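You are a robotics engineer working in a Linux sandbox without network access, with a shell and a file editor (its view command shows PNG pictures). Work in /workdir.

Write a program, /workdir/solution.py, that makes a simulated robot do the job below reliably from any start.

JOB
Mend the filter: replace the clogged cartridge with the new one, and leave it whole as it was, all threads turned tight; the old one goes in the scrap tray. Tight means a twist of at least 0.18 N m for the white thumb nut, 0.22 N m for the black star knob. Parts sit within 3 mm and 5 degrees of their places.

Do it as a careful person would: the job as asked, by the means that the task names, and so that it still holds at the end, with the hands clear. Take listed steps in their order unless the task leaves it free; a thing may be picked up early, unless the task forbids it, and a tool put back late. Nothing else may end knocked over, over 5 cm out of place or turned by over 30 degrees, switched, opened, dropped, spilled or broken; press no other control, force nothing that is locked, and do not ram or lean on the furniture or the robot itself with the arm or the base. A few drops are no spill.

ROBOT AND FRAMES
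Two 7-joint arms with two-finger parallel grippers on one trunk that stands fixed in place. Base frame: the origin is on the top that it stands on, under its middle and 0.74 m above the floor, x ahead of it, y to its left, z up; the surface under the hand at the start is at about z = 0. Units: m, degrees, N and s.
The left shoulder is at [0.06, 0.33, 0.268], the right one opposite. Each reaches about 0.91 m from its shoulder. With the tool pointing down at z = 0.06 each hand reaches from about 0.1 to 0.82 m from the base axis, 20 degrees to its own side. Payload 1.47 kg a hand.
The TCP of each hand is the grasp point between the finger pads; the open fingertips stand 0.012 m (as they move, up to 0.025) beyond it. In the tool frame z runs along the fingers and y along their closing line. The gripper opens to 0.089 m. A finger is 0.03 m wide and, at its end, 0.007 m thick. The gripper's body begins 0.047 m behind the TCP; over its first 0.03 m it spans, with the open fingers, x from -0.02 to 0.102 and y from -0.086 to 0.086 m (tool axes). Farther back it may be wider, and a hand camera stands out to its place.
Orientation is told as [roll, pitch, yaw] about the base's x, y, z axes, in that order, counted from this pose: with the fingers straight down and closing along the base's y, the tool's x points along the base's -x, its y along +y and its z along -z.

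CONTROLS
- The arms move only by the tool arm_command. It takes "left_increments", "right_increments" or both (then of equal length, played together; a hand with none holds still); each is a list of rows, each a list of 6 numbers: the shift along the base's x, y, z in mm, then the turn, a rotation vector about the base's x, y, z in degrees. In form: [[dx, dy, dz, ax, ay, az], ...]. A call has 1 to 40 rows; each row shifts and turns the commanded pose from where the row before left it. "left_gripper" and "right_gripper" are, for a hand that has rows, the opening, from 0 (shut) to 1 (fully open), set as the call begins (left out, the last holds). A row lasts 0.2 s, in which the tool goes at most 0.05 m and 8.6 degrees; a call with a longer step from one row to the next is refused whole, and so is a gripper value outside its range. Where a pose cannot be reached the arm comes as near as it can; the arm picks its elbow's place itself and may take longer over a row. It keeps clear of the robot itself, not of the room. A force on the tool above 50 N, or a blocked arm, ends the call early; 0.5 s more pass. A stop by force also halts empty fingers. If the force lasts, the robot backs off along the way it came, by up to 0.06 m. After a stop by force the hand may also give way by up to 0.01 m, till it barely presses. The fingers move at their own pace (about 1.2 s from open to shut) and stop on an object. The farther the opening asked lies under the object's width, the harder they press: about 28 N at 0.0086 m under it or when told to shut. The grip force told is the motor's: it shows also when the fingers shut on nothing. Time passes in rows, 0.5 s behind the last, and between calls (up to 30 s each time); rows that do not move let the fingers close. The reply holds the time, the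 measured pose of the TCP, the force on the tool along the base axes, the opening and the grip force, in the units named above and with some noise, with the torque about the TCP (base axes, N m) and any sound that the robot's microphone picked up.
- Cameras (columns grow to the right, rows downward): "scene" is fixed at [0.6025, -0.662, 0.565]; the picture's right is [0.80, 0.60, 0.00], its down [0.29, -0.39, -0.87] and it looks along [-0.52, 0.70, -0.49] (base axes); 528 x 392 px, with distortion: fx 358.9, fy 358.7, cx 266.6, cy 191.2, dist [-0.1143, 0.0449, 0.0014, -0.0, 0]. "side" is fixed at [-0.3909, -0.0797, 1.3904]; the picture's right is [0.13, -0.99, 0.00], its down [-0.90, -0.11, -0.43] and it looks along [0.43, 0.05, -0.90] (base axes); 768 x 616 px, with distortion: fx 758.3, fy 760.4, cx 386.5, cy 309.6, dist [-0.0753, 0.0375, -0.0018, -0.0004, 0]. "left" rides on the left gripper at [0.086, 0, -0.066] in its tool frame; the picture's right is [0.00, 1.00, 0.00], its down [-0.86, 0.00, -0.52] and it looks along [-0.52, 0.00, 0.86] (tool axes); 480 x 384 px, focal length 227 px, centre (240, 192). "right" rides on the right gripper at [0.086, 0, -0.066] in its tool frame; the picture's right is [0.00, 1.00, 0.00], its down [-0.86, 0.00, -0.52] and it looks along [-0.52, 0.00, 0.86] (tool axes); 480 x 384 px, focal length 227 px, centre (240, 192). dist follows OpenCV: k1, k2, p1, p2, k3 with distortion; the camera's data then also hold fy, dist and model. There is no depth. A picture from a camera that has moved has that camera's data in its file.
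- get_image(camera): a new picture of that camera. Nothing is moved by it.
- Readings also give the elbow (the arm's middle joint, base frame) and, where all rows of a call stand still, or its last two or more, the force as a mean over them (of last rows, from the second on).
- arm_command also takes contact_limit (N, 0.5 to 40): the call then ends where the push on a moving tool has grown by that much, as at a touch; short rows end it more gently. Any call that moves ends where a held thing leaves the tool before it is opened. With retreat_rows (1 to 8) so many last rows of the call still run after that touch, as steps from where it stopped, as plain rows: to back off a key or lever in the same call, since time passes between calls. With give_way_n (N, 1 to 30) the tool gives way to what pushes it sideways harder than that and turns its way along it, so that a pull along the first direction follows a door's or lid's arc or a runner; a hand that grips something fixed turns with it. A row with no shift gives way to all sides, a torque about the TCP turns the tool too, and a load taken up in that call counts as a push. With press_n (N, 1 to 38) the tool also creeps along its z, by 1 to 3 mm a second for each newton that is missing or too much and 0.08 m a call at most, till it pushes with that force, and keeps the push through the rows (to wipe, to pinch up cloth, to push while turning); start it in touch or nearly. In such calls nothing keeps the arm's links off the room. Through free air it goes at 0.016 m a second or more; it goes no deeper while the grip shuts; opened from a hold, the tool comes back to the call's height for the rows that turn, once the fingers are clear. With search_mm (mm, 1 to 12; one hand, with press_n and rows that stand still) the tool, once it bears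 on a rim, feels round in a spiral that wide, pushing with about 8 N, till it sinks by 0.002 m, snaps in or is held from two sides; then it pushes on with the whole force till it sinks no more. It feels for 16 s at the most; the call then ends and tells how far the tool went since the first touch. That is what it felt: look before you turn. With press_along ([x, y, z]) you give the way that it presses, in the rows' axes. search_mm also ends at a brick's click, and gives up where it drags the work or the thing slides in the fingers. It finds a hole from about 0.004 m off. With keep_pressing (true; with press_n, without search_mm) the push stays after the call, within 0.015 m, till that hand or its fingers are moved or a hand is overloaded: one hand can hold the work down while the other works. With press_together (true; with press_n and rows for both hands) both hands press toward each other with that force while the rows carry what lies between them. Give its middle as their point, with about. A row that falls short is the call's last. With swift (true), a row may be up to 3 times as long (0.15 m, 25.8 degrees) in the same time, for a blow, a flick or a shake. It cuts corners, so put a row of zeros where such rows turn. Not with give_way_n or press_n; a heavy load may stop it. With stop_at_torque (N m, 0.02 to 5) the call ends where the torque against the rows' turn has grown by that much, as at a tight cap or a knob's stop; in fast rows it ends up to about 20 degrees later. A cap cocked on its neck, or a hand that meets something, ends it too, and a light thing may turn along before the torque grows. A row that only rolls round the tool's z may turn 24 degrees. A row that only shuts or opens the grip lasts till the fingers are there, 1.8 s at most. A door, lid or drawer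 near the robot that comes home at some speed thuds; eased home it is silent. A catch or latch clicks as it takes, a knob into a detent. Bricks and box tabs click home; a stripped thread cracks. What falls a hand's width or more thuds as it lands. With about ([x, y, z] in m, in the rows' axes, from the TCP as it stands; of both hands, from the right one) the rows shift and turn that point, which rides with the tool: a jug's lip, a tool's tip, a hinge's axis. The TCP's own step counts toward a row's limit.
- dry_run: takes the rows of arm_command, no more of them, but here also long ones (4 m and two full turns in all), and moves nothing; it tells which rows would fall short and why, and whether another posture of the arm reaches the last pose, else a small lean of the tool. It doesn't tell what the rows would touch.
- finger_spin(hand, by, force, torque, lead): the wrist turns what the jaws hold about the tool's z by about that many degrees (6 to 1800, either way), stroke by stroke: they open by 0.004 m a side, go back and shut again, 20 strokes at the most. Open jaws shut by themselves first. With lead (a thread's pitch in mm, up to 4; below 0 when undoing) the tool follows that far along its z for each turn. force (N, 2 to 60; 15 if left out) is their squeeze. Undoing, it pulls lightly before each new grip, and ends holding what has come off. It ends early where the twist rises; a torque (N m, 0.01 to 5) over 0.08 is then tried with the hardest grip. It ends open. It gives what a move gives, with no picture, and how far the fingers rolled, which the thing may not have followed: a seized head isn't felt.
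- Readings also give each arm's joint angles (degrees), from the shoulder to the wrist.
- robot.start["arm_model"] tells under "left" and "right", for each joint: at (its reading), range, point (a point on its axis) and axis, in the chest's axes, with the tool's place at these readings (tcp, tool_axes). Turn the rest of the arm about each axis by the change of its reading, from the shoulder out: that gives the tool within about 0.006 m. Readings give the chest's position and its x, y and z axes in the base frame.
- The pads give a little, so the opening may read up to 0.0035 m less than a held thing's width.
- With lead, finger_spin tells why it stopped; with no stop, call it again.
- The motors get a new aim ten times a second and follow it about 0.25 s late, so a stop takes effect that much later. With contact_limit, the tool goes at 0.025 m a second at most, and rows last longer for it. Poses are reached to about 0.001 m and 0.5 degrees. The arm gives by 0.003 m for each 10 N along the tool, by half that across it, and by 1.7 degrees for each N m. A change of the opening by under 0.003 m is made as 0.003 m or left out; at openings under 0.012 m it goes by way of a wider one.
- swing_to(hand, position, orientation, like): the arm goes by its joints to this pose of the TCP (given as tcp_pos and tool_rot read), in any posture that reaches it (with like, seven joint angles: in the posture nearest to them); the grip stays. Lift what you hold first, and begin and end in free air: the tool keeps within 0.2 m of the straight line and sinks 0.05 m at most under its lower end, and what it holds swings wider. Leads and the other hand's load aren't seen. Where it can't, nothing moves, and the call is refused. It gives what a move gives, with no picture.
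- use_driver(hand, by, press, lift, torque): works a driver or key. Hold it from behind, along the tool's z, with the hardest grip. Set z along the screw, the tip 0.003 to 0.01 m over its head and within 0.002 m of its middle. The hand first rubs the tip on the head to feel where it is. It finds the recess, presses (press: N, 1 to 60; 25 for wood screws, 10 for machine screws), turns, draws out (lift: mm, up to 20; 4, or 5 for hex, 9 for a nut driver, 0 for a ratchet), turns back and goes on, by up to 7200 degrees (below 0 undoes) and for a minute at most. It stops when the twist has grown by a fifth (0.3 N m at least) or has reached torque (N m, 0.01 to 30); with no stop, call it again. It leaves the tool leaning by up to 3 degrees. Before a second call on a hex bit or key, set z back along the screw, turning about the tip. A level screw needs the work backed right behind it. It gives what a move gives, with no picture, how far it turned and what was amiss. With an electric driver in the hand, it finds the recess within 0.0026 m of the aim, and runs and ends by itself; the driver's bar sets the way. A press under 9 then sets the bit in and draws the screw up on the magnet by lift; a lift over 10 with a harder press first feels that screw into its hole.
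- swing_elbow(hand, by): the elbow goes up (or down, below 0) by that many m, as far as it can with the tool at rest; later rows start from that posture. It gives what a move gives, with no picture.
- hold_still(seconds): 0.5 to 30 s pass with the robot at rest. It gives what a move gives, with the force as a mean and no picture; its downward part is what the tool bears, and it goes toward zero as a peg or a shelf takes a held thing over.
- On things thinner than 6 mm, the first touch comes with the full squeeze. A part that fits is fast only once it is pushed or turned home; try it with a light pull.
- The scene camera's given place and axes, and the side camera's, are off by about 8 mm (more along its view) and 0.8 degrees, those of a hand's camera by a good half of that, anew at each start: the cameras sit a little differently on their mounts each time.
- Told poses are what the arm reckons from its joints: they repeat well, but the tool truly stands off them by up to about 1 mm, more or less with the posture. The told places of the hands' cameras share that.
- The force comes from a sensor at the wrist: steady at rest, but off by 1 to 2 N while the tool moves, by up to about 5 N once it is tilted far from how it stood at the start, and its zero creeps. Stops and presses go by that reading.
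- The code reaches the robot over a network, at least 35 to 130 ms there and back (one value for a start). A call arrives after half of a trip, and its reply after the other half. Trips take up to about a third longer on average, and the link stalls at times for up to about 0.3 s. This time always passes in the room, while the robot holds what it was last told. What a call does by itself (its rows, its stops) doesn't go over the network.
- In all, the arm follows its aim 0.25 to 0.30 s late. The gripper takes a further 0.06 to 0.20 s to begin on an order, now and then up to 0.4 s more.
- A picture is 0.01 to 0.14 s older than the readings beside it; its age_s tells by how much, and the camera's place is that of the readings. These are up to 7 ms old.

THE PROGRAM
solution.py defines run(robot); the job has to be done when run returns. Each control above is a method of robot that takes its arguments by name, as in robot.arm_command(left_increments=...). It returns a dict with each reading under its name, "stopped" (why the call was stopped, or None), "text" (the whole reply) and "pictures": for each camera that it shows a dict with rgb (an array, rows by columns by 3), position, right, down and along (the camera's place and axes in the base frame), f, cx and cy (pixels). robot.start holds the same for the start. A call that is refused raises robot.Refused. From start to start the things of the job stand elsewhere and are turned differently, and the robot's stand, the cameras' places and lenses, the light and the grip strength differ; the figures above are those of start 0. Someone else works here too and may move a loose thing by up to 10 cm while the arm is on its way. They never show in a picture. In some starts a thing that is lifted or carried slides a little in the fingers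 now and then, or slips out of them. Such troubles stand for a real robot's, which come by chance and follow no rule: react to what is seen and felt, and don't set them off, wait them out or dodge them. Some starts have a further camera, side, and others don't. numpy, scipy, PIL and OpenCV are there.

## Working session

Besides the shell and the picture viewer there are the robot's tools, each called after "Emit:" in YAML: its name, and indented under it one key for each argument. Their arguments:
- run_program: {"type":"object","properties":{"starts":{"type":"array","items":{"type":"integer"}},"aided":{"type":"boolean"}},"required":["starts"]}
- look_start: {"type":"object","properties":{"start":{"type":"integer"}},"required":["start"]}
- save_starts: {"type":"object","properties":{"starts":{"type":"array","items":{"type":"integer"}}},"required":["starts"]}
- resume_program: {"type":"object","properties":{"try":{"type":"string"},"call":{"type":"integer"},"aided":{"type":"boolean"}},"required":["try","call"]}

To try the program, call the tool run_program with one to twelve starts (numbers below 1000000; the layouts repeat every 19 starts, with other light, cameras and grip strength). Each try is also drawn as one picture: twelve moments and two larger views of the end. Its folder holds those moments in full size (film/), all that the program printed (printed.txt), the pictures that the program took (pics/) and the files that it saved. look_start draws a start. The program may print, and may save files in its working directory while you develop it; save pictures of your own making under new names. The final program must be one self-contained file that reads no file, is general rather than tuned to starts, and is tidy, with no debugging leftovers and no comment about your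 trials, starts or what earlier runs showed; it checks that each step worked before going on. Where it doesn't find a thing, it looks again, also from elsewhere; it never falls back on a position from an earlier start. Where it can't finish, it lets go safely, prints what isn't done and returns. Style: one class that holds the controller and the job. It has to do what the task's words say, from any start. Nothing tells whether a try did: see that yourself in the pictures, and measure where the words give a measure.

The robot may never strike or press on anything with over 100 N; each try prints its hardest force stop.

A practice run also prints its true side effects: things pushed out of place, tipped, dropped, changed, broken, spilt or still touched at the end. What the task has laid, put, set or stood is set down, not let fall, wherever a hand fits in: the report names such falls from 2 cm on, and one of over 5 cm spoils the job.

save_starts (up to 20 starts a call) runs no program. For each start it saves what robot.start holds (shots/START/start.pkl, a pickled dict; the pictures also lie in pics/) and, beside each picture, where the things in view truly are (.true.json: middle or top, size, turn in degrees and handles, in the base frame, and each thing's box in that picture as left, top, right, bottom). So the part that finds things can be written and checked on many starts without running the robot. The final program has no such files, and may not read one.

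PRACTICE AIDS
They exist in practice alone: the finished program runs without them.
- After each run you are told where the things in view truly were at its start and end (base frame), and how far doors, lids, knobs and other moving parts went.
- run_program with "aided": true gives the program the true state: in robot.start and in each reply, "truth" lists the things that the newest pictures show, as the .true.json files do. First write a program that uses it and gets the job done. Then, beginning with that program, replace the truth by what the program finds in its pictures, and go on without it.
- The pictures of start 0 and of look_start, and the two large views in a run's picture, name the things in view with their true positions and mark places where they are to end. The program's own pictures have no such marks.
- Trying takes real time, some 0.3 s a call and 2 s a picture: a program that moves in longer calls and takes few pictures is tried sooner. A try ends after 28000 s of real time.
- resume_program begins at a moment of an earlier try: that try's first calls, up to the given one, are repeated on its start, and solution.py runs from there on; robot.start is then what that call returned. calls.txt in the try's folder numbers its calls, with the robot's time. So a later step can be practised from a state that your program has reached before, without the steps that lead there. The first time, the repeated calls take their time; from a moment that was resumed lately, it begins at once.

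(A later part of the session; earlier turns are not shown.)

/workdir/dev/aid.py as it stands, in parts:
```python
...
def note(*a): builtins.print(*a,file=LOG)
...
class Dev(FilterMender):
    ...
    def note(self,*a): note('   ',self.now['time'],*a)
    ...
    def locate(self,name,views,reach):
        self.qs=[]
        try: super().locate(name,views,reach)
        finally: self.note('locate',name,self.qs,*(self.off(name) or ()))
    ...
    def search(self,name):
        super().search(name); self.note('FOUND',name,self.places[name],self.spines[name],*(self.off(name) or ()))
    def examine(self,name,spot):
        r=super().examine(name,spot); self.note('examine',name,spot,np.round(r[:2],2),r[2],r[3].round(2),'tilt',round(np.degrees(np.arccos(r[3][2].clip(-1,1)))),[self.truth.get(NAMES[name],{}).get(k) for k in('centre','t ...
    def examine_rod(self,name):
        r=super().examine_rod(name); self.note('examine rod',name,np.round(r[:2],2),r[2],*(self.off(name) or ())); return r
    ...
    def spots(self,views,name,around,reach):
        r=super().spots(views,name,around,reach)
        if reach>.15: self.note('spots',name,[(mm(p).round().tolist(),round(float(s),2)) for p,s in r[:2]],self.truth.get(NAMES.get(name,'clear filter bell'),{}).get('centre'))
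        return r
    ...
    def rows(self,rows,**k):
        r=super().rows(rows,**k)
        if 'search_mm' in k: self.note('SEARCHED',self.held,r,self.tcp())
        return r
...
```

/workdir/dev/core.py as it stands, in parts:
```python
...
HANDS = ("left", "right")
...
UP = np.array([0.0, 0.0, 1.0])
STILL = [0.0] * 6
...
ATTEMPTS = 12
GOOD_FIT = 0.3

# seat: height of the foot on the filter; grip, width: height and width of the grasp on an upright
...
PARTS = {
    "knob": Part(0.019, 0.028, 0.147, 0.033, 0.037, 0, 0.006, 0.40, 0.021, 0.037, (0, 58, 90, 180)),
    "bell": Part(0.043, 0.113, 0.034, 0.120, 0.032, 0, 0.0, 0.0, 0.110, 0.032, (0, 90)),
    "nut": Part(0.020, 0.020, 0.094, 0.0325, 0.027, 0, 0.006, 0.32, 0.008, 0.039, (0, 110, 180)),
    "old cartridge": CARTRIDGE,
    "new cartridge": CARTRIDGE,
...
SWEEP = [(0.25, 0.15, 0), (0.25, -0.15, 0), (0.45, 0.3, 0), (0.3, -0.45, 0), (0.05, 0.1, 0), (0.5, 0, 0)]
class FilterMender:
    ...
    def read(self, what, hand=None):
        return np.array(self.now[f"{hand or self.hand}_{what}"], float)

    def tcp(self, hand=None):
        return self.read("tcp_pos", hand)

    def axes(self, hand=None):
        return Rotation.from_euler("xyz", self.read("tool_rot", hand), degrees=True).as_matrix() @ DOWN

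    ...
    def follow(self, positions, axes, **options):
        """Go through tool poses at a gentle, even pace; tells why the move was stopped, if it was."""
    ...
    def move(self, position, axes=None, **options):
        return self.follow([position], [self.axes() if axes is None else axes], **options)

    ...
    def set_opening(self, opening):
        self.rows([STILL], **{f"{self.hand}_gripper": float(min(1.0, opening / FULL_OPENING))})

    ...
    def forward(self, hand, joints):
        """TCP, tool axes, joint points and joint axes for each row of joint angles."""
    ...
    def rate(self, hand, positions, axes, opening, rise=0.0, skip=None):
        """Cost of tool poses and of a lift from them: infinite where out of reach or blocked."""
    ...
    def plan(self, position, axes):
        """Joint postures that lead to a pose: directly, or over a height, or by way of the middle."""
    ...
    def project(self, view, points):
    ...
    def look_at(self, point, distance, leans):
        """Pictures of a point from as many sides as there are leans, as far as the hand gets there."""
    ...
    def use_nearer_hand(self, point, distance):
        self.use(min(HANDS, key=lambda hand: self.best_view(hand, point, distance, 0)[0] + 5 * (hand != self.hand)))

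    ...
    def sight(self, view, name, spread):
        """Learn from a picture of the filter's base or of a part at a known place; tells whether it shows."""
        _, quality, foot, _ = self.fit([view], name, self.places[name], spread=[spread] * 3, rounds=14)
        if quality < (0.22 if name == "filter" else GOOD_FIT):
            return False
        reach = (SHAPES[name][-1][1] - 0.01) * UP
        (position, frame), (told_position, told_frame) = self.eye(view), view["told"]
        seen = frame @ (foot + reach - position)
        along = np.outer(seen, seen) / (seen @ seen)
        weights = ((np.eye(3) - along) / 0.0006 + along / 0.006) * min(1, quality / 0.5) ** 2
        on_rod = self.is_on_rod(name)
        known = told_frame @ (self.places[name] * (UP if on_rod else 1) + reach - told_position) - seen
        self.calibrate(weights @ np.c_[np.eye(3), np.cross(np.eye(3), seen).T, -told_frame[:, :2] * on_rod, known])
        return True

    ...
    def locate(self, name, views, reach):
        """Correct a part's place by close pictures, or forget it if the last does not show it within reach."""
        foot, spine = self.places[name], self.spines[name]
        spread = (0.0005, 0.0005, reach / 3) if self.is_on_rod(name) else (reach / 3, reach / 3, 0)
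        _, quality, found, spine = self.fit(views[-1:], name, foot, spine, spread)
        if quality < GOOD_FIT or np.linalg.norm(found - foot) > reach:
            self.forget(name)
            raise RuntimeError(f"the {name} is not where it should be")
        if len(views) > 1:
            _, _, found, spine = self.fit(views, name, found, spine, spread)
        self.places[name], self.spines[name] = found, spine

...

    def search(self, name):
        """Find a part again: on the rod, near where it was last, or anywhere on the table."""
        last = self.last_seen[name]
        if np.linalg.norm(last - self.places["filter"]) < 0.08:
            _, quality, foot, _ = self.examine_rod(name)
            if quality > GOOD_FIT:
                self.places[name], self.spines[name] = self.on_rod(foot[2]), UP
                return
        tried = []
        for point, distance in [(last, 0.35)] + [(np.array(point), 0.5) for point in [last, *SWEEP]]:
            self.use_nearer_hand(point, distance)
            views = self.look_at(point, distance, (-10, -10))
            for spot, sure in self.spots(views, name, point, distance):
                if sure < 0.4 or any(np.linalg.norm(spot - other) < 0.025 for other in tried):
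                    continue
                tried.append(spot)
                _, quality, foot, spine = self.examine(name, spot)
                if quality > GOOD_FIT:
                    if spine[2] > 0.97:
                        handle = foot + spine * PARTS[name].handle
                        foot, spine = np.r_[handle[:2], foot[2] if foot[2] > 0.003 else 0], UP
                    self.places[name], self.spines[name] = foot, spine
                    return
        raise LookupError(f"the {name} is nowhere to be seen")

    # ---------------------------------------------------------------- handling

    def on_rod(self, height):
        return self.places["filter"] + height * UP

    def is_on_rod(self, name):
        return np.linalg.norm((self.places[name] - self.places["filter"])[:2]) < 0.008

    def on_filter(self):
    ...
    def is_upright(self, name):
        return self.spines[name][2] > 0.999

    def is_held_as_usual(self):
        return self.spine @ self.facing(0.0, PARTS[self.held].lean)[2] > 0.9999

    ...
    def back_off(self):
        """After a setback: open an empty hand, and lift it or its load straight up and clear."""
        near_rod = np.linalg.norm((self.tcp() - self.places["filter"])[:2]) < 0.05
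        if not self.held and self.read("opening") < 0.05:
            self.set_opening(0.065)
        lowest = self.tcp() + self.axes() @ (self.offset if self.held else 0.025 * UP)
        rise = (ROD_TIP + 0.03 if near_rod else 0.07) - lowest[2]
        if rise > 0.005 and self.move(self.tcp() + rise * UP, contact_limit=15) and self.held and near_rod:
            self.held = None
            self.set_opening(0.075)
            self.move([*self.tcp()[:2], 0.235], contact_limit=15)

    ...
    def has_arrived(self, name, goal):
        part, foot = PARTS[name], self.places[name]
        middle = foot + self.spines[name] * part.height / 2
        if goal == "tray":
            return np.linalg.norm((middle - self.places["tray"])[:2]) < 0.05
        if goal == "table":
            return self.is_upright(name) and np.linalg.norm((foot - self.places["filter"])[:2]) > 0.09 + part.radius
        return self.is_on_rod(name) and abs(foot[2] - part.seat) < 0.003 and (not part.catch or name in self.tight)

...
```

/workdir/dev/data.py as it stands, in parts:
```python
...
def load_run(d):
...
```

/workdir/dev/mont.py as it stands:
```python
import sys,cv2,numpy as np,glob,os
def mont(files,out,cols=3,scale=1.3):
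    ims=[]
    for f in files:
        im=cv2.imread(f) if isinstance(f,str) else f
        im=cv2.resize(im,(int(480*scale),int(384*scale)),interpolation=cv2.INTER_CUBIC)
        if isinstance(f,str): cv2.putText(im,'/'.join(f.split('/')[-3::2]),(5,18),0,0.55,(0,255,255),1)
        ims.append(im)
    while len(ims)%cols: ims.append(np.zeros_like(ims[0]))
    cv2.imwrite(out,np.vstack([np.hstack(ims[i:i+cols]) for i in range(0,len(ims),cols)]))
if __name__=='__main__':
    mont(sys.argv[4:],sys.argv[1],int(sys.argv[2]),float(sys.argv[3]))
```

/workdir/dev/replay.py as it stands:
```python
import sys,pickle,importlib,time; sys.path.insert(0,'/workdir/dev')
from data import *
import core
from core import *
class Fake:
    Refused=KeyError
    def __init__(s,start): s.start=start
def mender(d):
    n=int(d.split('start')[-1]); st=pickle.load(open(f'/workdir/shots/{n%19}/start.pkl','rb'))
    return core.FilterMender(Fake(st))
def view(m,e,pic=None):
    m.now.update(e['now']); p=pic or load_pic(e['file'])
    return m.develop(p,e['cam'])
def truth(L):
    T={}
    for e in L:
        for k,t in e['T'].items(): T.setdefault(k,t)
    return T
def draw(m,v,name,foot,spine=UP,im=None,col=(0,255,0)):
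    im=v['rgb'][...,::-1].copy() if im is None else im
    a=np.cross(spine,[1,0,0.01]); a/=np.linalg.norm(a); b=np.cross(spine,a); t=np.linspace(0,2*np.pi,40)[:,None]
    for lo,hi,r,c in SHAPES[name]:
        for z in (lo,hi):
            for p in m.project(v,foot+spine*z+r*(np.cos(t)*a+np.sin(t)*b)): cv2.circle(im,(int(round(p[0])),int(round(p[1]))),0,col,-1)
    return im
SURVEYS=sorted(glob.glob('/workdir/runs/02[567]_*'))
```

View /workdir/v/a.png

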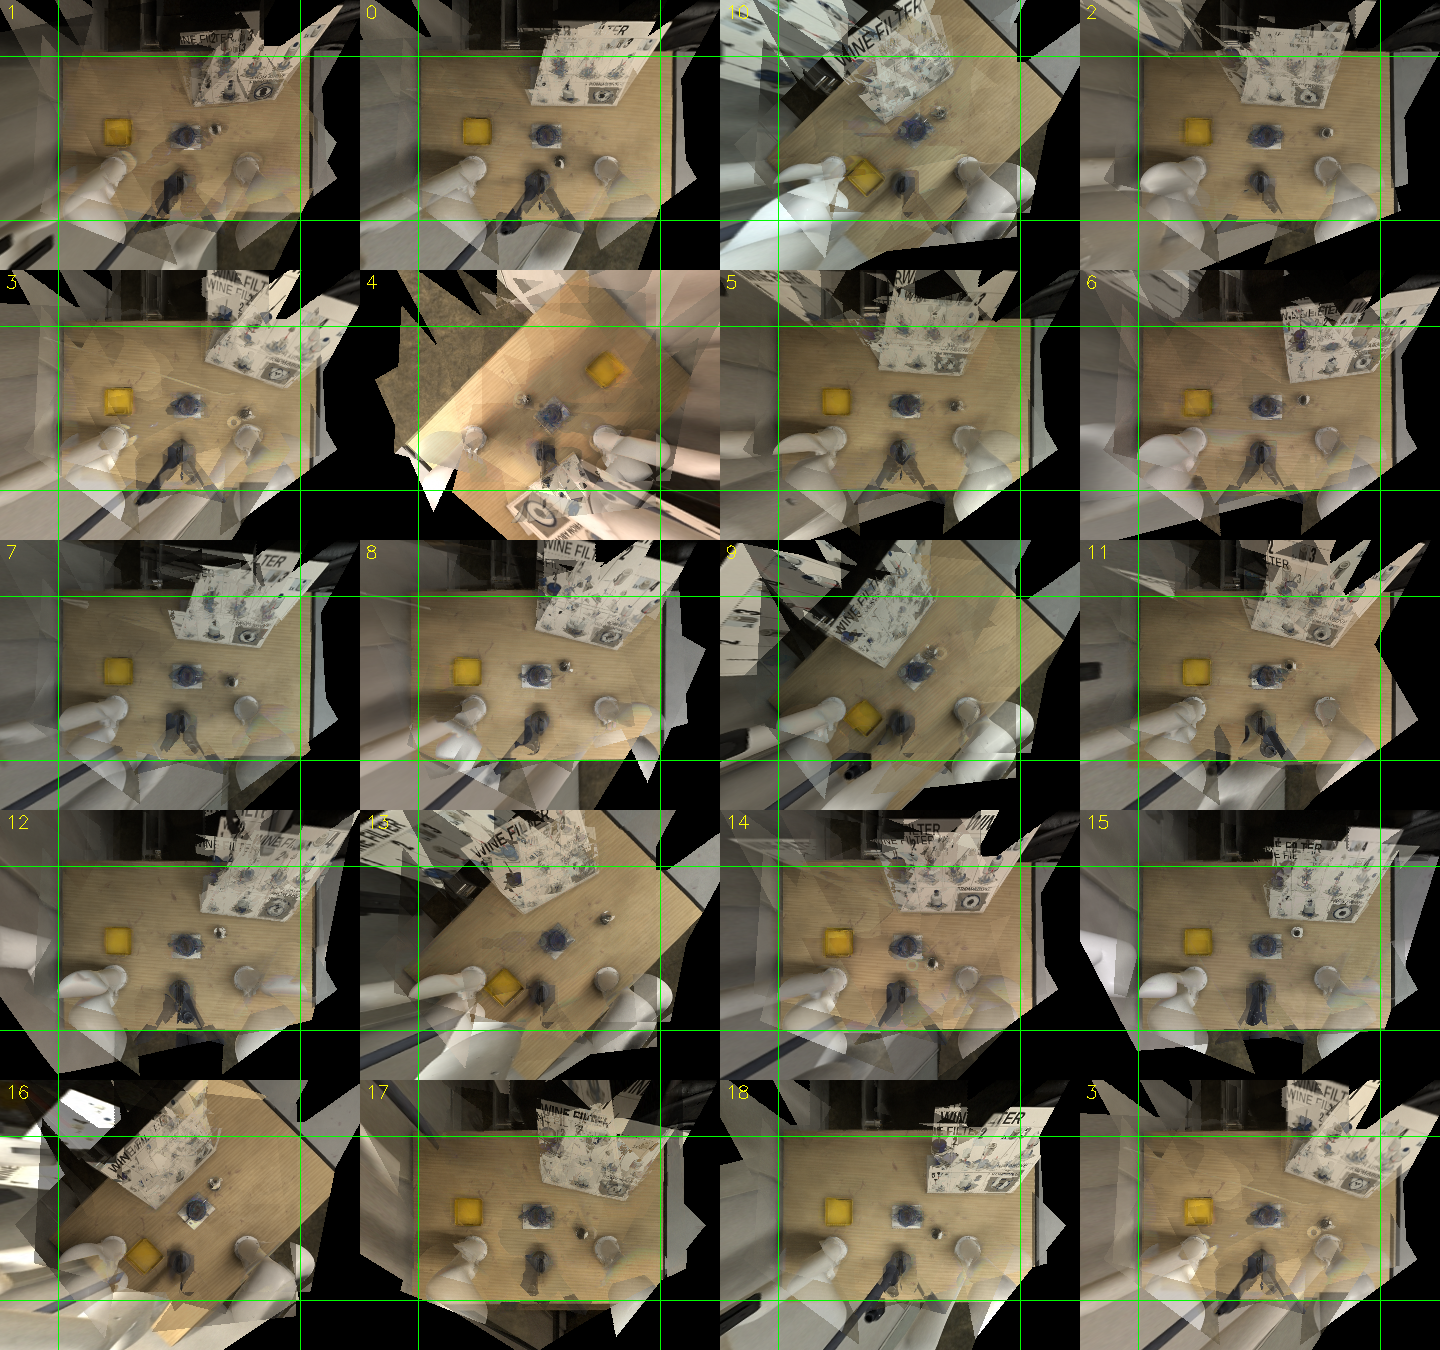

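```bash
cd /workdir && python3 - <<'EOF'
s=open('dev/core.py').read()
s=s.replace("GOOD_FIT = 0.3\n","FAIR_FIT, GOOD_FIT = 0.22, 0.28  # shares of an outline that a picture has to bear out\n")
s=s.replace('if quality < (0.22 if name == "filter" else GOOD_FIT):','if quality < (FAIR_FIT if name == "filter" else GOOD_FIT):')
s=s.replace("if quality < GOOD_FIT or np.linalg.norm(found - foot) > reach:","if quality < FAIR_FIT or np.linalg.norm(found - foot) > reach:")
old=s[s.index("    def search(self, name):"):s.index("    # ---------------------------------------------------------------- handling")]
new='''    def search(self, name):
        """Find a part again: on the rod, near where it was last, or anywhere on the table."""
        part, last = PARTS[name], self.last_seen[name]
        if self.from_rod(last) < 0.08:
            _, quality, foot, _ = self.examine_rod(name)
            if quality > GOOD_FIT and self.from_rod(foot) < 0.005 and foot[2] > part.seat - 0.003:
                self.places[name], self.spines[name] = self.on_rod(foot[2]), UP
                return
        tried = []
        for point, distance in [(last, 0.35)] + [(np.array(point), 0.5) for point in [last, *SWEEP]]:
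            self.use_nearer_hand(point, distance)
            views = self.look_at(point, distance, (-10, -10))
            for spot, sure in self.spots(views, name, point, distance):
                if sure < 0.4 or self.from_rod(spot) < 0.06 or any(np.linalg.norm(spot - old) < 0.025 for old in tried):
                    continue
                tried.append(spot)
                _, quality, foot, spine = self.examine(name, spot)
                if quality > GOOD_FIT and self.from_rod(foot + spine * part.height / 2) > 0.05 + part.radius / 2:
                    self.places[name], self.spines[name] = foot, spine
                    return
        raise LookupError(f"the {name} is nowhere to be seen")

'''
s=s.replace(old,new)
s=s.replace('''    def is_on_rod(self, name):
        return np.linalg.norm((self.places[name] - self.places["filter"])[:2]) < 0.008
''','''    def from_rod(self, point):
        return np.linalg.norm((point - self.places["filter"])[:2])

    def is_on_rod(self, name):
        return self.from_rod(self.places[name]) < 0.008
''')
s=s.replace('near_rod = np.linalg.norm((self.tcp() - self.places["filter"])[:2]) < 0.05','near_rod = self.from_rod(self.tcp()) < 0.05')
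s=s.replace('return self.is_upright(name) and np.linalg.norm((foot - self.places["filter"])[:2]) > 0.09 + part.radius','return self.is_upright(name) and self.from_rod(foot) > 0.09 + part.radius')
open('dev/core.py','w').write(s)
EOF
cat > dev/drop.py <<'EOF'
def dropping(self,position,axes):
    if not hasattr(self,'drng'):
        self.drng=np.random.default_rng(int(abs(self.robot.start['left_tcp_pos'][0])*1e5)+SEED); self.done=set()
    name=self.held
    key=(name,'off' if name and self.goal!='filter' else 'on')
    if name in DROP and key not in self.done and key[1] in PHASES and self.is_held_as_usual():
        self.done.add(key); r=self.drng
        route=self.plan(np.asarray(position),axes)
        route=np.concatenate([np.linspace(a,b,int(np.abs(b-a).max()/6)+2)[1:] for a,b in zip(route,route[1:])])
        P,A=self.forward(self.hand,route)[:2]
        ok=[i for i in range(len(P)) if self.from_rod(P[i])>NEAR] or [len(P)-1]
        k=r.choice(ok); self.follow(P[:k+1],A[:k+1])
        tilt=r.uniform(*TILT)
        if tilt>1:
            best=None
            for b in r.uniform(0,360,12):
                rv=np.array([np.cos(np.radians(b)),np.sin(np.radians(b)),0])*tilt
                a=Rotation.from_rotvec(rv,degrees=True).as_matrix()@self.axes()
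                c=self.rate(self.hand,self.tcp()[None],a[None],0.06)[0]
                if best is None or c<best[0]: best=c,a
            if np.isfinite(best[0]): self.move(self.tcp(),best[1])
        self.held=None; self.last_seen[name]=self.tcp()*[1,1,0]
        self.set_opening(0.08); self.rows([STILL]*5); self.note('FORCED DROP',name,self.tcp(),round(tilt))
        raise RuntimeError('forced drop')
    _travel(self,position,axes)
_travel=Dev.travel; Dev.travel=dropping
_bring=Dev.bring
def bringing(self,name,goal):
    self.goal=goal; note(self.now['time'],'BRING',name,goal); _bring(self,name,goal)
Dev.bring=bringing; Dev.goal=None
EOF
cat > mk.sh <<'EOF'
#!/bin/bash
# mk.sh            -> logging build;  mk.sh "DROP=[..];PHASES=[..];TILT=(a,b);NEAR=..;SEED=.." -> forced drops
cd /workdir
if [ -z "$1" ]; then cat dev/core.py dev/aid.py > solution.py; else (cat dev/core.py dev/aid.py; echo "$1"; cat dev/drop.py) > solution.py; fi
python3 -c "import ast;ast.parse(open('solution.py').read())"
EOF
cat > nt.sh <<'EOF'
#!/bin/bash
for d in "$@"; do echo "== $d"; grep -v "sight\|spots\|in hand\|joints\|leaflet (\|elbow\|spin \|back_off\|^END\|^[0-9.]* \(survey\|get_bear\|take_off\|set_down\|pick_up\|mount\|scrap\|search\)\|locate.* err .* tilt 0 0$" $d/notes.txt | cut -c1-${W:-190}; done
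EOF
chmod +x mk.sh nt.sh; ./mk.sh "DROP=['knob','bell','nut','old cartridge','new cartridge'];PHASES=['off','on'];TILT=(25,60);NEAR=0.12;SEED=0"
```

```text
(no output)
```

Emit:
run_program:
  starts: [1,2,4,9]
  aided: true

```text
start 1: the program ran to its end; ended at 1302 s after 497 calls; force stops 0; side effects: filter clogged was dropped, not set down; picture: runs/030_start1/film.png
truly, at the start (base frame, m): cartridge middle [0.256, -0.177, 0.03], turned 70.0 degrees; clear filter bell middle [0.22, -0.03, 0.091], turned -90.0 degrees; white thumb nut middle [0.22, -0.03, 0.104], turned -90.0 degrees; black star knob middle [0.22, -0.03, 0.161], turned -90.0 degrees; clogged cartridge middle [0.22, -0.03, 0.064], turned -90.0 degrees; filter scrap top [0.24, 0.305, 0.004], turned -90.0 degrees; leaflet middle [0.481, -0.262, 0.133], turned -86.0 degrees; scrap tray middle [0.24, 0.305, 0.015], turned -90.0 degrees
truly, at the end (base frame, m): cartridge middle [0.219, -0.03, 0.064], turned 14.0 degrees; clear filter bell middle [0.063, 0.149, 0.057], turned -170.0 degrees; white thumb nut middle [0.25, 0.1, 0.01], turned 178.0 degrees; black star knob middle [0.393, 0.071, 0.014], turned 24.0 degrees; clogged cartridge middle [0.225, 0.277, 0.032], turned 143.0 degrees; filter scrap top [0.239, 0.296, 0.004], turned -90.0 degrees; scrap tray middle [0.239, 0.296, 0.015], turned -90.0 degrees
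solution.py:1107: RuntimeWarning: invalid value encountered in arccos
  return 'err',mm(self.places[name]+self.spines[name]*PARTS[name].height/2-t['centre']),'tilt',round(np.degrees(np.arccos(min(1,self.spines[name][2])))),t['tilt']
CRASH                               ~~~~~~^^^^^^^^^^^^^^^^
  File "solution.py", line 1023, in bring
    self.search(name)
    ~~~~~~~~~~~^^^^^^
  File "solution.py", line 1150, in f
    try: return base(self,*a)
                ~~~~^^^^^^^^^
  File "solution.py", line 1119, in search
    super().search(name); self.note('FOUND',name,self.places[name],self.spines[name],*(self.off(name) or ()))
                                                                                       ~~~~~~~~^^^^^^
  File "solution.py", line 1107, in off
    return 'err',mm(self.places[name]+self.spines[name]*PARTS[name].height/2-t['centre']),'tilt',round(np.degrees(np.arccos(min(1,self.spines[name][2])))),t['tilt']
                                                                                                 ~~~~~^^^^^^^^^^^^^^^^^^^^^^^^^^^^^^^^^^^^^^^^^^^^^^^^^^^^
ValueError: cannot convert float NaN to integer

start 2: the program ran to its end; ended at 508 s after 156 calls; force stops 0; side effects: none; picture: runs/030_start2/film.png
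truly, at the start (base frame, m): cartridge middle [0.238, -0.319, 0.03], turned 156.0 degrees; clear filter bell middle [0.22, -0.03, 0.091], turned -90.0 degrees; white thumb nut middle [0.22, -0.03, 0.104], turned -90.0 degrees; black star knob middle [0.22, -0.03, 0.161], turned -90.0 degrees; clogged cartridge middle [0.22, -0.03, 0.064], turned -90.0 degrees; filter scrap top [0.24, 0.305, 0.004], turned -90.0 degrees; leaflet middle [0.47, -0.115, 0.133], turned -94.0 degrees; scrap tray middle [0.24, 0.305, 0.015], turned -90.0 degrees
truly, at the end (base frame, m): cartridge middle [0.238, -0.319, 0.03], turned 156.0 degrees; clear filter bell middle [0.097, 0.03, 0.043], turned 157.0 degrees; white thumb nut middle [0.22, -0.03, 0.104], turned -90.0 degrees; black star knob middle [0.297, 0.12, 0.014], turned 75.0 degrees; clogged cartridge middle [0.22, -0.03, 0.064], turned -90.0 degrees; filter scrap top [0.24, 0.305, 0.004], turned -90.0 degrees
Stopped: the bell could not be brought to the table: the bell cannot be reached. Not done: bell to the table, nut to the table, old cartridge to the tray, new cartridge to the filter, nut to the filter, bell to the filter, knob to the filter

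start 4: the program ran to its end; ended at 1551 s after 540 calls; force stops 0; side effects: filter bell on the floor; picture: runs/030_start4/film.png
truly, at the start (base frame, m): cartridge middle [0.248, 0.069, 0.03], turned 3.0 degrees; clear filter bell middle [0.177, -0.064, 0.091], turned 135.0 degrees; white thumb nut middle [0.177, -0.064, 0.104], turned 135.0 degrees; black star knob middle [0.177, -0.064, 0.161], turned 135.0 degrees; clogged cartridge middle [0.177, -0.064, 0.064], turned 135.0 degrees; filter scrap top [0.4, -0.315, 0.004], turned 135.0 degrees; scrap tray middle [0.4, -0.315, 0.015], turned 135.0 degrees
truly, at the end (base frame, m): cartridge middle [0.176, -0.064, 0.064], turned 157.0 degrees; clear filter bell middle [1.202, 0.917, -0.691], turned 180.0 degrees; white thumb nut middle [0.177, -0.064, 0.104], turned -56.0 degrees; black star knob middle [0.451, -0.126, 0.014], turned 117.0 degrees; clogged cartridge middle [0.401, -0.312, 0.034], turned 76.0 degrees; filter scrap top [0.4, -0.316, 0.004], turned 134.0 degrees
Stopped: the bell is nowhere to be seen. Not done: bell to the filter, knob to the filter

start 9: the program ran to its end; ended at 791 s after 326 calls; force stops 0; side effects: none; picture: runs/030_start9/film.png
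truly, at the start (base frame, m): cartridge middle [0.336, -0.159, 0.03], turned 90.0 degrees; clear filter bell middle [0.247, -0.078, 0.091], turned -45.0 degrees; white thumb nut middle [0.247, -0.078, 0.104], turned -45.0 degrees; black star knob middle [0.247, -0.078, 0.161], turned -45.0 degrees; clogged cartridge middle [0.247, -0.078, 0.064], turned -45.0 degrees; filter scrap top [0.025, 0.173, 0.004], turned -45.0 degrees; leaflet middle [0.489, 0.025, 0.133], turned -37.0 degrees
truly, at the end (base frame, m): cartridge middle [0.336, -0.159, 0.03], turned 90.0 degrees; clear filter bell middle [0.247, -0.078, 0.091], turned -59.0 degrees; white thumb nut middle [0.247, -0.078, 0.104], turned -45.0 degrees; black star knob middle [0.345, -0.349, 0.014], turned 179.0 degrees; clogged cartridge middle [0.247, -0.078, 0.064], turned -45.0 degrees; filter scrap top [0.025, 0.173, 0.004], turned -45.0 degrees
Stopped: the knob could not be brought to the table: None. Not done: knob to the table, bell to the table, nut to the table, old cartridge to the tray, new cartridge to the filter, nut to the filter, bell to the filter, knob to the filter
```

```bash
cd /workdir && sed -i 's/np.arccos(min(1,self.spines\[name\]\[2\]))/np.arccos(self.spines[name][2].clip(-1,1))/' dev/aid.py; W=170 ./nt.sh runs/030_start1 runs/030_start2 | uniq | grep -v "^BRING\|  File\|^    [a-z~ ]"
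```

```text
== runs/030_start1
78.8 BRING knob table
    293.6 FORCED DROP knob [0.3456 0.1205 0.0783] 34
TROUBLE set_down forced drop
    320.2 examine knob [0.3684 0.1113 0.016 ] [173.24   0.55] [0.3621 0.0991 0.0201] [0.54 0.84 0.  ] tilt 90 [[0.369, 0.109, 0.019], 90]
    320.2 FOUND knob [0.3621 0.0991 0.0201] [0.5421 0.8403 0.    ] err [0.7 1.9 1.1] tilt 90 90
    334.2 locate knob [0.57] err [0.6 2.  1.1] tilt 90 90
    339.1 locate knob [0.59, 0.61] err [0.7 2.5 1.1] tilt 90 90
    390.3 examine knob [0.3945 0.0696 0.016 ] [189.6    0.58] [0.3934 0.0726 0.0007] [0. 0. 1.] tilt 0 [[0.393, 0.071, 0.014], 0]
    390.3 FOUND knob [0.3934 0.0726 0.0007] [0. 0. 1.] err [0.4 1.6 0.7] tilt 0 0
390.3 BRING bell table
    432.5 FORCED DROP bell [0.146  0.1242 0.1963] 40
TROUBLE set_down forced drop
    457.8 examine bell [0.0617 0.1516 0.103 ] [335.22   0.49] [0.0626 0.1501 0.0006] [0. 0. 1.] tilt 0 [[0.063, 0.149, 0.057], 0]
    457.8 FOUND bell [0.0626 0.1501 0.0006] [0. 0. 1.] err [-0.4  1.1  0.1] tilt 0 0
457.8 BRING nut table
    677.7 HEARD thud
    679.3 FORCED DROP nut [0.2824 0.0933 0.2116] 39
TROUBLE set_down forced drop
    701.9 examine nut [0.2693 0.0891 0.012 ] [285.3    0.49] [0.2696 0.088  0.0004] [0. 0. 1.] tilt 0 [[0.27, 0.087, 0.01], 0]
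    701.9 FOUND nut [0.2696 0.088  0.0004] [0. 0. 1.] err [-0.4  1.   0.4] tilt 0 0
701.9 BRING old cartridge tray
    742.5 FORCED DROP old cartridge [0.2503 0.2595 0.2104] 42
TROUBLE scrap forced drop
    750.3 MOVED scrap tray [0.24, 0.305, 0.015] [0.239, 0.296, 0.015] 0 tcp [0.2759 0.2132 0.2455]
    765.6 examine old cartridge [0.2247 0.2761 0.03  ] [584.24   0.55] [0.2428 0.3017 0.0323] [-0.61 -0.79  0.  ] tilt 90 [[0.225, 0.277, 0.032], 90]
    765.6 FOUND old cartridge [0.2428 0.3017 0.0323] [-0.6106 -0.792   0.    ] err [-0.6  1.   0.3] tilt 90 90
765.6 BRING new cartridge filter
    800.5 HEARD thud
    802.2 FORCED DROP new cartridge [ 0.2617 -0.1699  0.1662] 26
TROUBLE mount forced drop
    824.2 examine new cartridge [ 0.1995 -0.1755  0.03  ] [429.2    0.42] [ 0.1701 -0.1744  0.0284] [ 0.99 -0.15  0.  ] tilt 90 [[0.2, -0.18, 0.028], 90]
    824.2 FOUND new cartridge [ 0.1701 -0.1744  0.0284] [ 0.9886 -0.1506  0.    ] err [-0.2  1.1  0.4] tilt 90 90
    840.0 locate new cartridge [0.38] err [0.3 1.  0.4] tilt 90 90
    845.0 locate new cartridge [0.35, 0.36] err [0.4 0.7 0.4] tilt 90 90
    899.2 examine new cartridge [ 0.2684 -0.2596  0.03  ] [489.53   0.43] [ 0.2707 -0.2567  0.0004] [0. 0. 1.] tilt 0 [[0.271, -0.258, 0.03], 180]
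    899.2 FOUND new cartridge [ 0.2707 -0.2567  0.0004] [0. 0. 1.] err [-0.3  1.3  0.4] tilt 0 180
    914.8 locate new cartridge [0.37] err [0.3 1.1 0.4] tilt 0 180
    918.2 locate new cartridge [0.37, 0.37] err [0.6 1.  0.4] tilt 0 180
    925.6 SLID before new cartridge [-0.8  0.5  0.5] 180
    932.2 SLID after new cartridge [-1.1 -0.2  0.3] 180
    932.2 SLID mount new cartridge [-1.1 -0.2  0.3] 180
    943.5 locate new cartridge [0.51] err [0.5 0.7 0.1] tilt 0 180
943.5 BRING nut filter
    969.1 FORCED DROP nut [0.2726 0.0916 0.1404] 28
TROUBLE mount forced drop
    987.3 examine nut [0.1668 0.0752 0.012 ] [172.08   0.37] [0.1642 0.0773 0.0203] [ 0.94  0.07 -0.34] tilt 110 [[0.174, 0.077, 0.017], 111]
    987.3 FOUND nut [0.1642 0.0773 0.0203] [ 0.937   0.0717 -0.342 ] err [-0.5  1.  -0.1] tilt 110 111
    999.1 locate nut [0.49] err [-0.4  0.8 -0.1] tilt 110 111
    1001.6 locate nut [0.39, 0.44] err [-0.1  0.6 -0.1] tilt 110 111
    1074.2 examine nut [0.1909 0.1181 0.012 ] [229.66   0.47] [0.1948 0.1173 0.0202] [ 0. -0. -1.] tilt 180 [[0.196, 0.116, 0.01], 180]
    1074.2 FOUND nut [0.1948 0.1173 0.0202] [ 0. -0. -1.] err [-1.2  1.3  0.2] tilt 180 180
    1089.8 locate nut [0.4] err [0.  0.5 0.2] tilt 180 180
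    1094.9 locate nut [0.36, 0.39] err [0.1 0.6 0.2] tilt 180 180
    1166.4 examine nut [0.194  0.1149 0.012 ] [235.64   0.48] [0.1986 0.1154 0.0207] [ 0.  0. -1.] tilt 180 [[0.199, 0.114, 0.01], 180]
    1166.4 FOUND nut [0.1986 0.1154 0.0207] [ 0.  0. -1.] err [-0.4  1.4  0.7] tilt 180 180
    1181.7 locate nut [0.4] err [0.8 1.1 0.7] tilt 180 180
    1186.7 locate nut [0.35, 0.39] err [0.8 1.1 0.7] tilt 180 180
    1257.7 examine nut [0.1794 0.0985 0.012 ] [232.91   0.47] [0.1837 0.099  0.0202] [ 0. -0. -1.] tilt 180 [[0.184, 0.098, 0.01], 180]
    1257.7 FOUND nut [0.1837 0.099  0.0202] [ 0. -0. -1.] err [-0.3  1.   0.2] tilt 180 180
    1273.1 locate nut [0.4] err [0.7 0.7 0.2] tilt 180 180
    1275.7 MOVED white thumb nut [0.184, 0.098, 0.01] [0.24, 0.1, 0.01] 180 tcp [0.1928 0.1033 0.0711]
    1275.7 locate nut [0.25] [0.24, 0.1, 0.01] 180
TROUBLE pick_up the nut is not where it should be
    1281.8 MOVED white thumb nut [0.24, 0.1, 0.01] [0.25, 0.1, 0.01] 180 tcp [0.2367 0.1131 0.2462]
    1302.4 examine nut [0.2489 0.102  0.012 ] [237.04   0.48] [0.2499 0.1005 0.0208] [ 0. -0. -1.] tilt 180 [[0.25, 0.1, 0.01], 180]
CRASH                               ~~~~~~^^^^^^^^^^^^^^^^
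ValueError: cannot convert float NaN to integer

== runs/030_start2
82.3 BRING knob table
    299.2 FORCED DROP knob [0.2961 0.1216 0.1084] 31
TROUBLE set_down forced drop
    323.6 examine knob [0.2804 0.0898 0.016 ] [175.82   0.55] [0.285  0.1034 0.0106] [-0.32 -0.78  0.53] tilt 58 [[0.281, 0.094, 0.017], 58]
    323.6 FOUND knob [0.285  0.1034 0.0106] [-0.3236 -0.7839  0.5299] err [-0.5 -1.5  1. ] tilt 58 58
    337.1 locate knob [0.51] err [-0.8 -1.7  1. ] tilt 58 58
    342.3 locate knob [0.51, 0.54] err [-1.1 -1.8  1. ] tilt 58 58
    395.1 examine knob [0.2966 0.1187 0.016 ] [182.07   0.54] [0.2964 0.1191 0.0014] [0. 0. 1.] tilt 0 [[0.297, 0.12, 0.014], 0]
    395.1 FOUND knob [0.2964 0.1191 0.0014] [0. 0. 1.] err [-0.6 -0.9  1.4] tilt 0 0
395.1 BRING bell table
    431.9 HEARD thud
    433.5 FORCED DROP bell [0.1462 0.1218 0.2277] 25
TROUBLE set_down forced drop
    466.9 examine bell [ 0.0786 -0.017   0.043 ] [208.89   0.4 ] [0.1185 0.0805 0.0433] [-0.39 -0.92  0.  ] tilt 90 [[0.097, 0.03, 0.043], 90]
    466.9 FOUND bell [0.1185 0.0805 0.0433] [-0.3919 -0.92    0.    ] err [-0.6 -1.5  0.3] tilt 90 90
TROUBLE pick_up the bell cannot be reached
Stopped: the bell could not be brought to the table: the bell cannot be reached. Not done: bell to the table, nut to the table, old cartridge to the tray, new cartridge t
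```

```bash
cd /workdir && W=170 ./nt.sh runs/030_start4 runs/030_start9 | uniq | grep -v "^BRING\|  File\|^    [a-z~ ]"
```

```text
== runs/030_start4
80.7 BRING knob table
    294.3 HEARD thud
    296.0 FORCED DROP knob [ 0.315  -0.069   0.2165] 40
TROUBLE set_down forced drop
    316.3 examine knob [0.338  0.0918 0.016 ] [159.87   0.53] [0.3343 0.08   0.0108] [0.23 0.82 0.53] tilt 58 [[0.338, 0.092, 0.017], 58]
    316.3 FOUND knob [0.3343 0.08   0.0108] [0.2272 0.817  0.5299] err [-0.5 -0.6  1.2] tilt 58 58
    330.8 locate knob [0.55] err [-0.8 -0.8  1.2] tilt 58 58
    335.9 locate knob [0.57, 0.59] err [-0.7 -0.5  1.2] tilt 58 58
    386.7 examine knob [ 0.3762 -0.0938  0.016 ] [190.86   0.57] [ 0.3759 -0.091   0.0012] [0. 0. 1.] tilt 0 [[0.377, -0.09, 0.014], 0]
    386.7 FOUND knob [ 0.3759 -0.091   0.0012] [0. 0. 1.] err [-1.1 -1.   1.2] tilt 0 0
386.7 BRING bell table
    420.8 HEARD thud
    422.5 FORCED DROP bell [0.3021 0.0102 0.2841] 26
TROUBLE set_down forced drop
    440.5 examine bell [ 0.3101 -0.0439  0.103 ] [286.93   0.44] [ 0.3114 -0.0439  0.0008] [0. 0. 1.] tilt 0 [[0.312, -0.043, 0.057], 0]
    440.5 FOUND bell [ 0.3114 -0.0439  0.0008] [0. 0. 1.] err [-0.6 -0.9  0.3] tilt 0 0
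440.5 BRING nut table
    671.0 HEARD thud
    672.6 FORCED DROP nut [0.4205 0.0344 0.2125] 58
TROUBLE set_down forced drop
    710.1 examine nut [0.6007 0.0442 0.012 ] [245.51   0.45] [0.6027 0.0453 0.0011] [0. 0. 1.] tilt 0 [[0.604, 0.045, 0.01], 0]
    710.1 FOUND nut [0.6027 0.0453 0.0011] [0. 0. 1.] err [-1.3  0.3  1.1] tilt 0 0
710.1 BRING old cartridge tray
    750.9 HEARD thud
    752.6 FORCED DROP old cartridge [ 0.374  -0.2203  0.2107] 31
TROUBLE scrap forced drop
    772.2 examine old cartridge [ 0.3374 -0.1362  0.03  ] [640.73   0.55] [ 0.3128 -0.1526  0.0282] [0.78 0.62 0.  ] tilt 90 [[0.338, -0.133, 0.028], 90]
    772.2 FOUND old cartridge [ 0.3128 -0.1526  0.0282] [0.7843 0.6203 0.    ] err [-1.6 -1.   0.2] tilt 90 90
    812.3 locate old cartridge [0.54] err [-1.  -0.4  0.2] tilt 90 90
    817.6 MOVED black star knob [0.377, -0.09, 0.014] [0.451, -0.126, 0.014] 0 tcp [ 0.333  -0.1368  0.0801]
    817.6 locate old cartridge [0.56, 0.55] err [-1.5 -0.2  0.2] tilt 90 90
    880.3 examine old cartridge [0.4231 0.0782 0.03  ] [769.3    0.59] [0.4231 0.0774 0.0003] [0. 0. 1.] tilt 0 [[0.423, 0.077, 0.03], 0]
    880.3 FOUND old cartridge [0.4231 0.0774 0.0003] [0. 0. 1.] err [0.1 0.4 0.3] tilt 0 0
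926.9 BRING new cartridge filter
    953.9 HEARD thud
    955.5 FORCED DROP new cartridge [0.2527 0.0677 0.1684] 44
TROUBLE mount forced drop
    980.7 examine new cartridge [0.2483 0.0296 0.03  ] [564.13   0.48] [ 0.2475  0.0253 -0.    ] [0. 0. 1.] tilt 0 [[0.247, 0.026, 0.03], 0]
    980.7 FOUND new cartridge [ 0.2475  0.0253 -0.    ] [0. 0. 1.] err [ 0.5 -0.7 -0. ] tilt 0 0
1035.1 BRING nut filter
    1064.1 HEARD thud
    1065.8 FORCED DROP nut [ 0.3458 -0.0787  0.229 ] 51
TROUBLE mount forced drop
    1077.2 swing off [69. 18.  0. 98.  0. 63. 84.] [68.1 18.4  1.9 98.  -1.  63.9 85.3] 0.0026808105460256024
    1087.6 examine nut [ 0.2285 -0.1997  0.012 ] [295.81   0.51] [ 0.2274 -0.2006 -0.0001] [0. 0. 1.] tilt 0 [[0.227, -0.2, 0.01], 0]
    1087.6 FOUND nut [ 0.2274 -0.2006 -0.0001] [0. 0. 1.] err [ 0.4 -0.6 -0.1] tilt 0 0
    1132.5 arm_command STOPPED stopped in row 3 (left hand): it sank and bears again, or is held from two sides; the commanded pose is now the measured one [ 0.1759 -0.06
    1132.5 SEARCHED nut stopped in row 3 (left hand): it sank and bears again, or is held from two sides; the commanded pose is now the measured one [ 0.1759 -0.0626  0.1
1305.4 BRING bell filter
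    1329.6 HEARD thud, thud
    1331.3 FORCED DROP bell [ 0.3116 -0.0431  0.3199] 45
TROUBLE mount forced drop
    1348.1 examine bell [ 0.2485 -0.0707  0.103 ] [141.49   0.33] [ 0.1184 -0.0893  0.0416] [0.9  0.44 0.  ] tilt 90 [[1.202, 0.917, -0.691], 132]
    1376.2 examine bell [-0.052 -0.048  0.103] [8.63 0.16] [-0.1592  0.0183  0.0403] [ 0.93 -0.37  0.  ] tilt 90 [[1.202, 0.917, -0.691], 132]
    1404.6 examine bell [-0.2027 -0.243   0.103 ] [0. 0.] [-0.2232 -0.2589 -0.0031] [0. 0. 1.] tilt 0 [[1.202, 0.917, -0.691], 132]
    1404.6 examine bell [-0.25   -0.2522  0.043 ] [0. 0.] [-0.2723 -0.2689  0.0029] [0. 0. 1.] tilt 0 [[1.202, 0.917, -0.691], 132]
    1431.2 examine bell [0.1953 0.0446 0.103 ] [148.47   0.35] [ 0.1338 -0.1114  0.0415] [0.63 0.78 0.  ] tilt 90 [[1.202, 0.917, -0.691], 132]
    1460.4 examine bell [ 0.1742 -0.0024  0.043 ] [127.2   0.3] [ 0.1856 -0.1266  0.0439] [-0.06  1.    0.  ] tilt 90 [[1.202, 0.917, -0.691], 132]
    1483.8 examine bell [0.2274 0.0088 0.103 ] [144.2    0.34] [ 0.1323 -0.1105  0.0422] [0.66 0.75 0.  ] tilt 90 [[1.202, 0.917, -0.691], 132]
    1517.8 examine bell [ 0.1958 -0.1383  0.103 ] [100.88   0.29] [ 0.2184 -0.0137  0.0379] [-0.59 -0.81  0.  ] tilt 90 [[1.202, 0.917, -0.691], 132]
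    1541.6 examine bell [-0.2704 -0.3057  0.043 ] [0. 0.] [-0.2817 -0.3327 -0.0025] [0. 0. 1.] tilt 0 [[1.202, 0.917, -0.691], 132]
TROUBLE search the bell is nowhere to be seen
Stopped: the bell is nowhere to be seen. Not done: bell to the filter, knob to the filter
== runs/030_start9
79.7 BRING knob table
    311.2 HEARD thud
    312.9 FORCED DROP knob [0.1846 0.0564 0.2082] 54
TROUBLE set_down forced drop
    336.8 examine knob [0.3234 0.0086 0.016 ] [136.07   0.44] [0.312  0.0219 0.0197] [ 0.57 -0.82  0.  ] tilt 90 [[0.321, 0.009, 0.019], 90]
    336.8 FOUND knob [0.312  0.0219 0.0197] [ 0.5659 -0.8245  0.    ] err [-1.1  1.4  0.7] tilt 90 90
TROUBLE pick_up the knob cannot be reached
    349.9 locate knob [0.46] err [-1.2  1.5  0.7] tilt 90 90
TROUBLE pick_up something keeps the fingers from the knob
    379.0 examine knob [0.3228 0.0128 0.016 ] [130.91   0.43] [0.3118 0.0212 0.0202] [ 0.56 -0.83  0.  ] tilt 90 [[0.321, 0.009, 0.019], 90]
    379.0 FOUND knob [0.3118 0.0212 0.0202] [ 0.5638 -0.8259  0.    ] err [-1.3  0.6  1.2] tilt 90 90
    390.8 locate knob [0.49] err [-0.2  0.4  1.2] tilt 90 90
TROUBLE pick_up something keeps the fingers from the knob
    424.3 examine knob [0.3247 0.0082 0.016 ] [136.27   0.45] [0.3126 0.0209 0.0201] [ 0.55 -0.84  0.  ] tilt 90 [[0.321, 0.009, 0.019], 90]
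    424.3 FOUND knob [0.3126 0.0209 0.0201] [ 0.545  -0.8384  0.    ] err [-0.8  0.1  1.1] tilt 90 90
    460.2 locate knob [0.46] err [-0.3  1.   1.1] tilt 90 90
TROUBLE pick_up something keeps the fingers from the knob
    500.5 examine knob [0.3225 0.0127 0.016 ] [157.83   0.48] [0.3111 0.0215 0.0202] [ 0.57 -0.82  0.  ] tilt 90 [[0.321, 0.009, 0.019], 90]
    500.5 FOUND knob [0.3111 0.0215 0.0202] [ 0.5701 -0.8216  0.    ] err [-1.9  1.   1.2] tilt 90 90
    513.6 locate knob [0.52] err [-0.2  0.3  1.2] tilt 90 90
    517.7 locate knob [0.55, 0.56] err [-0.3  0.5  1.2] tilt 90 90
TROUBLE pick_up something keeps the fingers from the knob
    546.8 examine knob [0.3231 0.0049 0.016 ] [141.21   0.46] [0.3119 0.0217 0.02  ] [ 0.54 -0.84  0.  ] tilt 90 [[0.321, 0.009, 0.019], 90]
    546.8 FOUND knob [0.3119 0.0217 0.02  ] [ 0.5413 -0.8408  0.    ] err [-1.5  0.9  1. ] tilt 90 90
    558.3 locate knob [0.49] err [-1.   1.2  1. ] tilt 90 90
TROUBLE pick_up something keeps the fingers from the knob
    589.4 examine knob [0.3235 0.0052 0.016 ] [158.01   0.49] [0.3111 0.0216 0.0201] [ 0.58 -0.82  0.  ] tilt 90 [[0.321, 0.009, 0.019], 90]
    589.4 FOUND knob [0.3111 0.0216 0.0201] [ 0.5754 -0.8179  0.    ] err [-1.8  1.1  1.1] tilt 90 90
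    602.6 locate knob [0.5] err [-0.4  0.4  1.1] tilt 90 90
    607.6 locate knob [0.53, 0.54] err [-0.5  0.4  1.1] tilt 90 90
TROUBLE pick_up something keeps the fingers from the knob
    617.7 MOVED leaflet [0.49, 0.026, 0.133] [0.493, 0.029, 0.133] 0 tcp [0.261  0.0354 0.2465]
    637.0 examine knob [0.3226 0.0043 0.016 ] [134.2    0.44] [0.3127 0.022  0.02  ] [ 0.51 -0.86  0.  ] tilt 90 [[0.321, 0.009, 0.019], 90]
    637.0 FOUND knob [0.3127 0.022  0.02  ] [ 0.5116 -0.8592  0.    ] err [-1.1  1.   1. ] tilt 90 90
    648.7 locate knob [0.49] err [-1.9  0.5  1. ] tilt 90 90
TROUBLE pick_up something keeps the fingers from the knob
    677.8 examine knob [0.3219 0.0044 0.016 ] [134.55   0.44] [0.3117 0.0215 0.0199] [ 0.56 -0.83  0.  ] tilt 90 [[0.321, 0.009, 0.019], 90]
    677.8 FOUND knob [0.3117 0.0215 0.0199] [ 0.556  -0.8312  0.    ] err [-1.5  0.8  0.9] tilt 90 90
    693.0 locate knob [0.54] err [-0.3 -0.1  0.9] tilt 90 90
TROUBLE pick_up something keeps the fingers from the knob
    720.5 examine knob [0.322  0.0037 0.016 ] [137.63   0.45] [0.3123 0.0218 0.0198] [ 0.53 -0.85  0.  ] tilt 90 [[0.321, 0.009, 0.019], 90]
    720.5 FOUND knob [0.3123 0.0218 0.0198] [ 0.534  -0.8455  0.    ] err [-1.2  1.   0.8] tilt 90 90
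    732.2 locate knob [0.43] err [-1.7  1.4  0.8] tilt 90 90
    734.7 locate knob [0.42, 0.45] err [-1.7  1.1  0.8] tilt 90 90
Stopped: the knob could not be brought to the table: None. Not done: knob to the table, bell to the table, nut to the table, old cartridge to the tray, new cartridge to t
```

```bash
cd /workdir && sed -n '/^943.5 BRING/,/^    1186/p' runs/030_start1/notes.txt | grep -v "spots\|sight" | cut -c1-160; cd dev; cat > t_x.py <<'EOF'
from replay import *
from mont import mont
d='/workdir/runs/030_start1'; L=load_run(d); m=mender(d)
ims=[]
for t,name in ((785,'cartridge'),(791,'cartridge'),(824,'cartridge'),(840,'cartridge'),(899,'cartridge'),(918,'cartridge'),(987,'white thumb nut'),(1074,'white thumb nut')):
    e=min((e for e in L if e['cam'] in HANDS),key=lambda e:abs(e['now']['time']-t)); v=view(m,e)
    if name not in e['T']: continue
    p=m.project(v,np.array(e['T'][name]['centre']))
    im=cv2.getRectSubPix(v['rgb'][...,::-1].copy(),(175,140),tuple(map(float,p))); im=cv2.resize(im,(480,384),interpolation=cv2.INTER_CUBIC)
    cv2.putText(im,f"{e['now']['time']} {e['T'][name]['tilt']}",(5,18),0,.6,(0,255,255)); ims.append(im)
mont(ims,'/workdir/v/a.png',4,0.8)
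EOF
python3 t_x.py
```

```text
943.5 BRING nut filter
943.5 pick_up right None ('nut',)
    949.0 locate nut [0.43] err [-0.3  0.8  0.4] tilt 0 0
    954.0 locate nut [0.42, 0.43] err [-0.1  0.9  0.4] tilt 0 0
962.0 mount right nut ()
    969.1 FORCED DROP nut [0.2726 0.0916 0.1404] 28
TROUBLE mount forced drop
969.1 back_off right None ()
969.1 search right None ('nut',)
    987.3 examine nut [0.1668 0.0752 0.012 ] [172.08   0.37] [0.1642 0.0773 0.0203] [ 0.94  0.07 -0.34] tilt 110 [[0.174, 0.077, 0.017], 111]
    987.3 FOUND nut [0.1642 0.0773 0.0203] [ 0.937   0.0717 -0.342 ] err [-0.5  1.  -0.1] tilt 110 111
987.3 pick_up right None ('nut',)
    999.1 locate nut [0.49] err [-0.4  0.8 -0.1] tilt 110 111
    1001.6 locate nut [0.39, 0.44] err [-0.1  0.6 -0.1] tilt 110 111
1007.8 set_down right nut (array([0.2451, 0.1209, 0.0149]),)
    1007.8 in hand before nut [ 0.3 -0.1  0.7] 111
    1045.0 in hand after nut [ 0.3 -0.4 -0.4] 49
    1045.0 joints [  34.9   71.7   23.1   57.1   26.2  114.1 -137.4]
1050.4 search right None ('nut',)
    1074.2 examine nut [0.1909 0.1181 0.012 ] [229.66   0.47] [0.1948 0.1173 0.0202] [ 0. -0. -1.] tilt 180 [[0.196, 0.116, 0.01], 180]
    1074.2 FOUND nut [0.1948 0.1173 0.0202] [ 0. -0. -1.] err [-1.2  1.3  0.2] tilt 180 180
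1074.2 pick_up right None ('nut',)
    1089.8 locate nut [0.4] err [0.  0.5 0.2] tilt 180 180
    1094.9 locate nut [0.36, 0.39] err [0.1 0.6 0.2] tilt 180 180
1102.0 set_down right nut (array([0.2451, 0.1209, 0.0178]),)
    1102.0 in hand before nut [-1.2 -0.1  0.8] 180
    1136.8 in hand after nut [0.4 0.2 0.6] 63
    1136.8 joints [  30.7   75.7   33.    54.5   18.4  113.7 -132.8]
1142.0 search right None ('nut',)
    1166.4 examine nut [0.194  0.1149 0.012 ] [235.64   0.48] [0.1986 0.1154 0.0207] [ 0.  0. -1.] tilt 180 [[0.199, 0.114, 0.01], 180]
    1166.4 FOUND nut [0.1986 0.1154 0.0207] [ 0.  0. -1.] err [-0.4  1.4  0.7] tilt 180 180
1166.4 pick_up right None ('nut',)
    1181.7 locate nut [0.4] err [0.8 1.1 0.7] tilt 180 180
    1186.7 locate nut [0.35, 0.39] err [0.8 1.1 0.7] tilt 180 180
```

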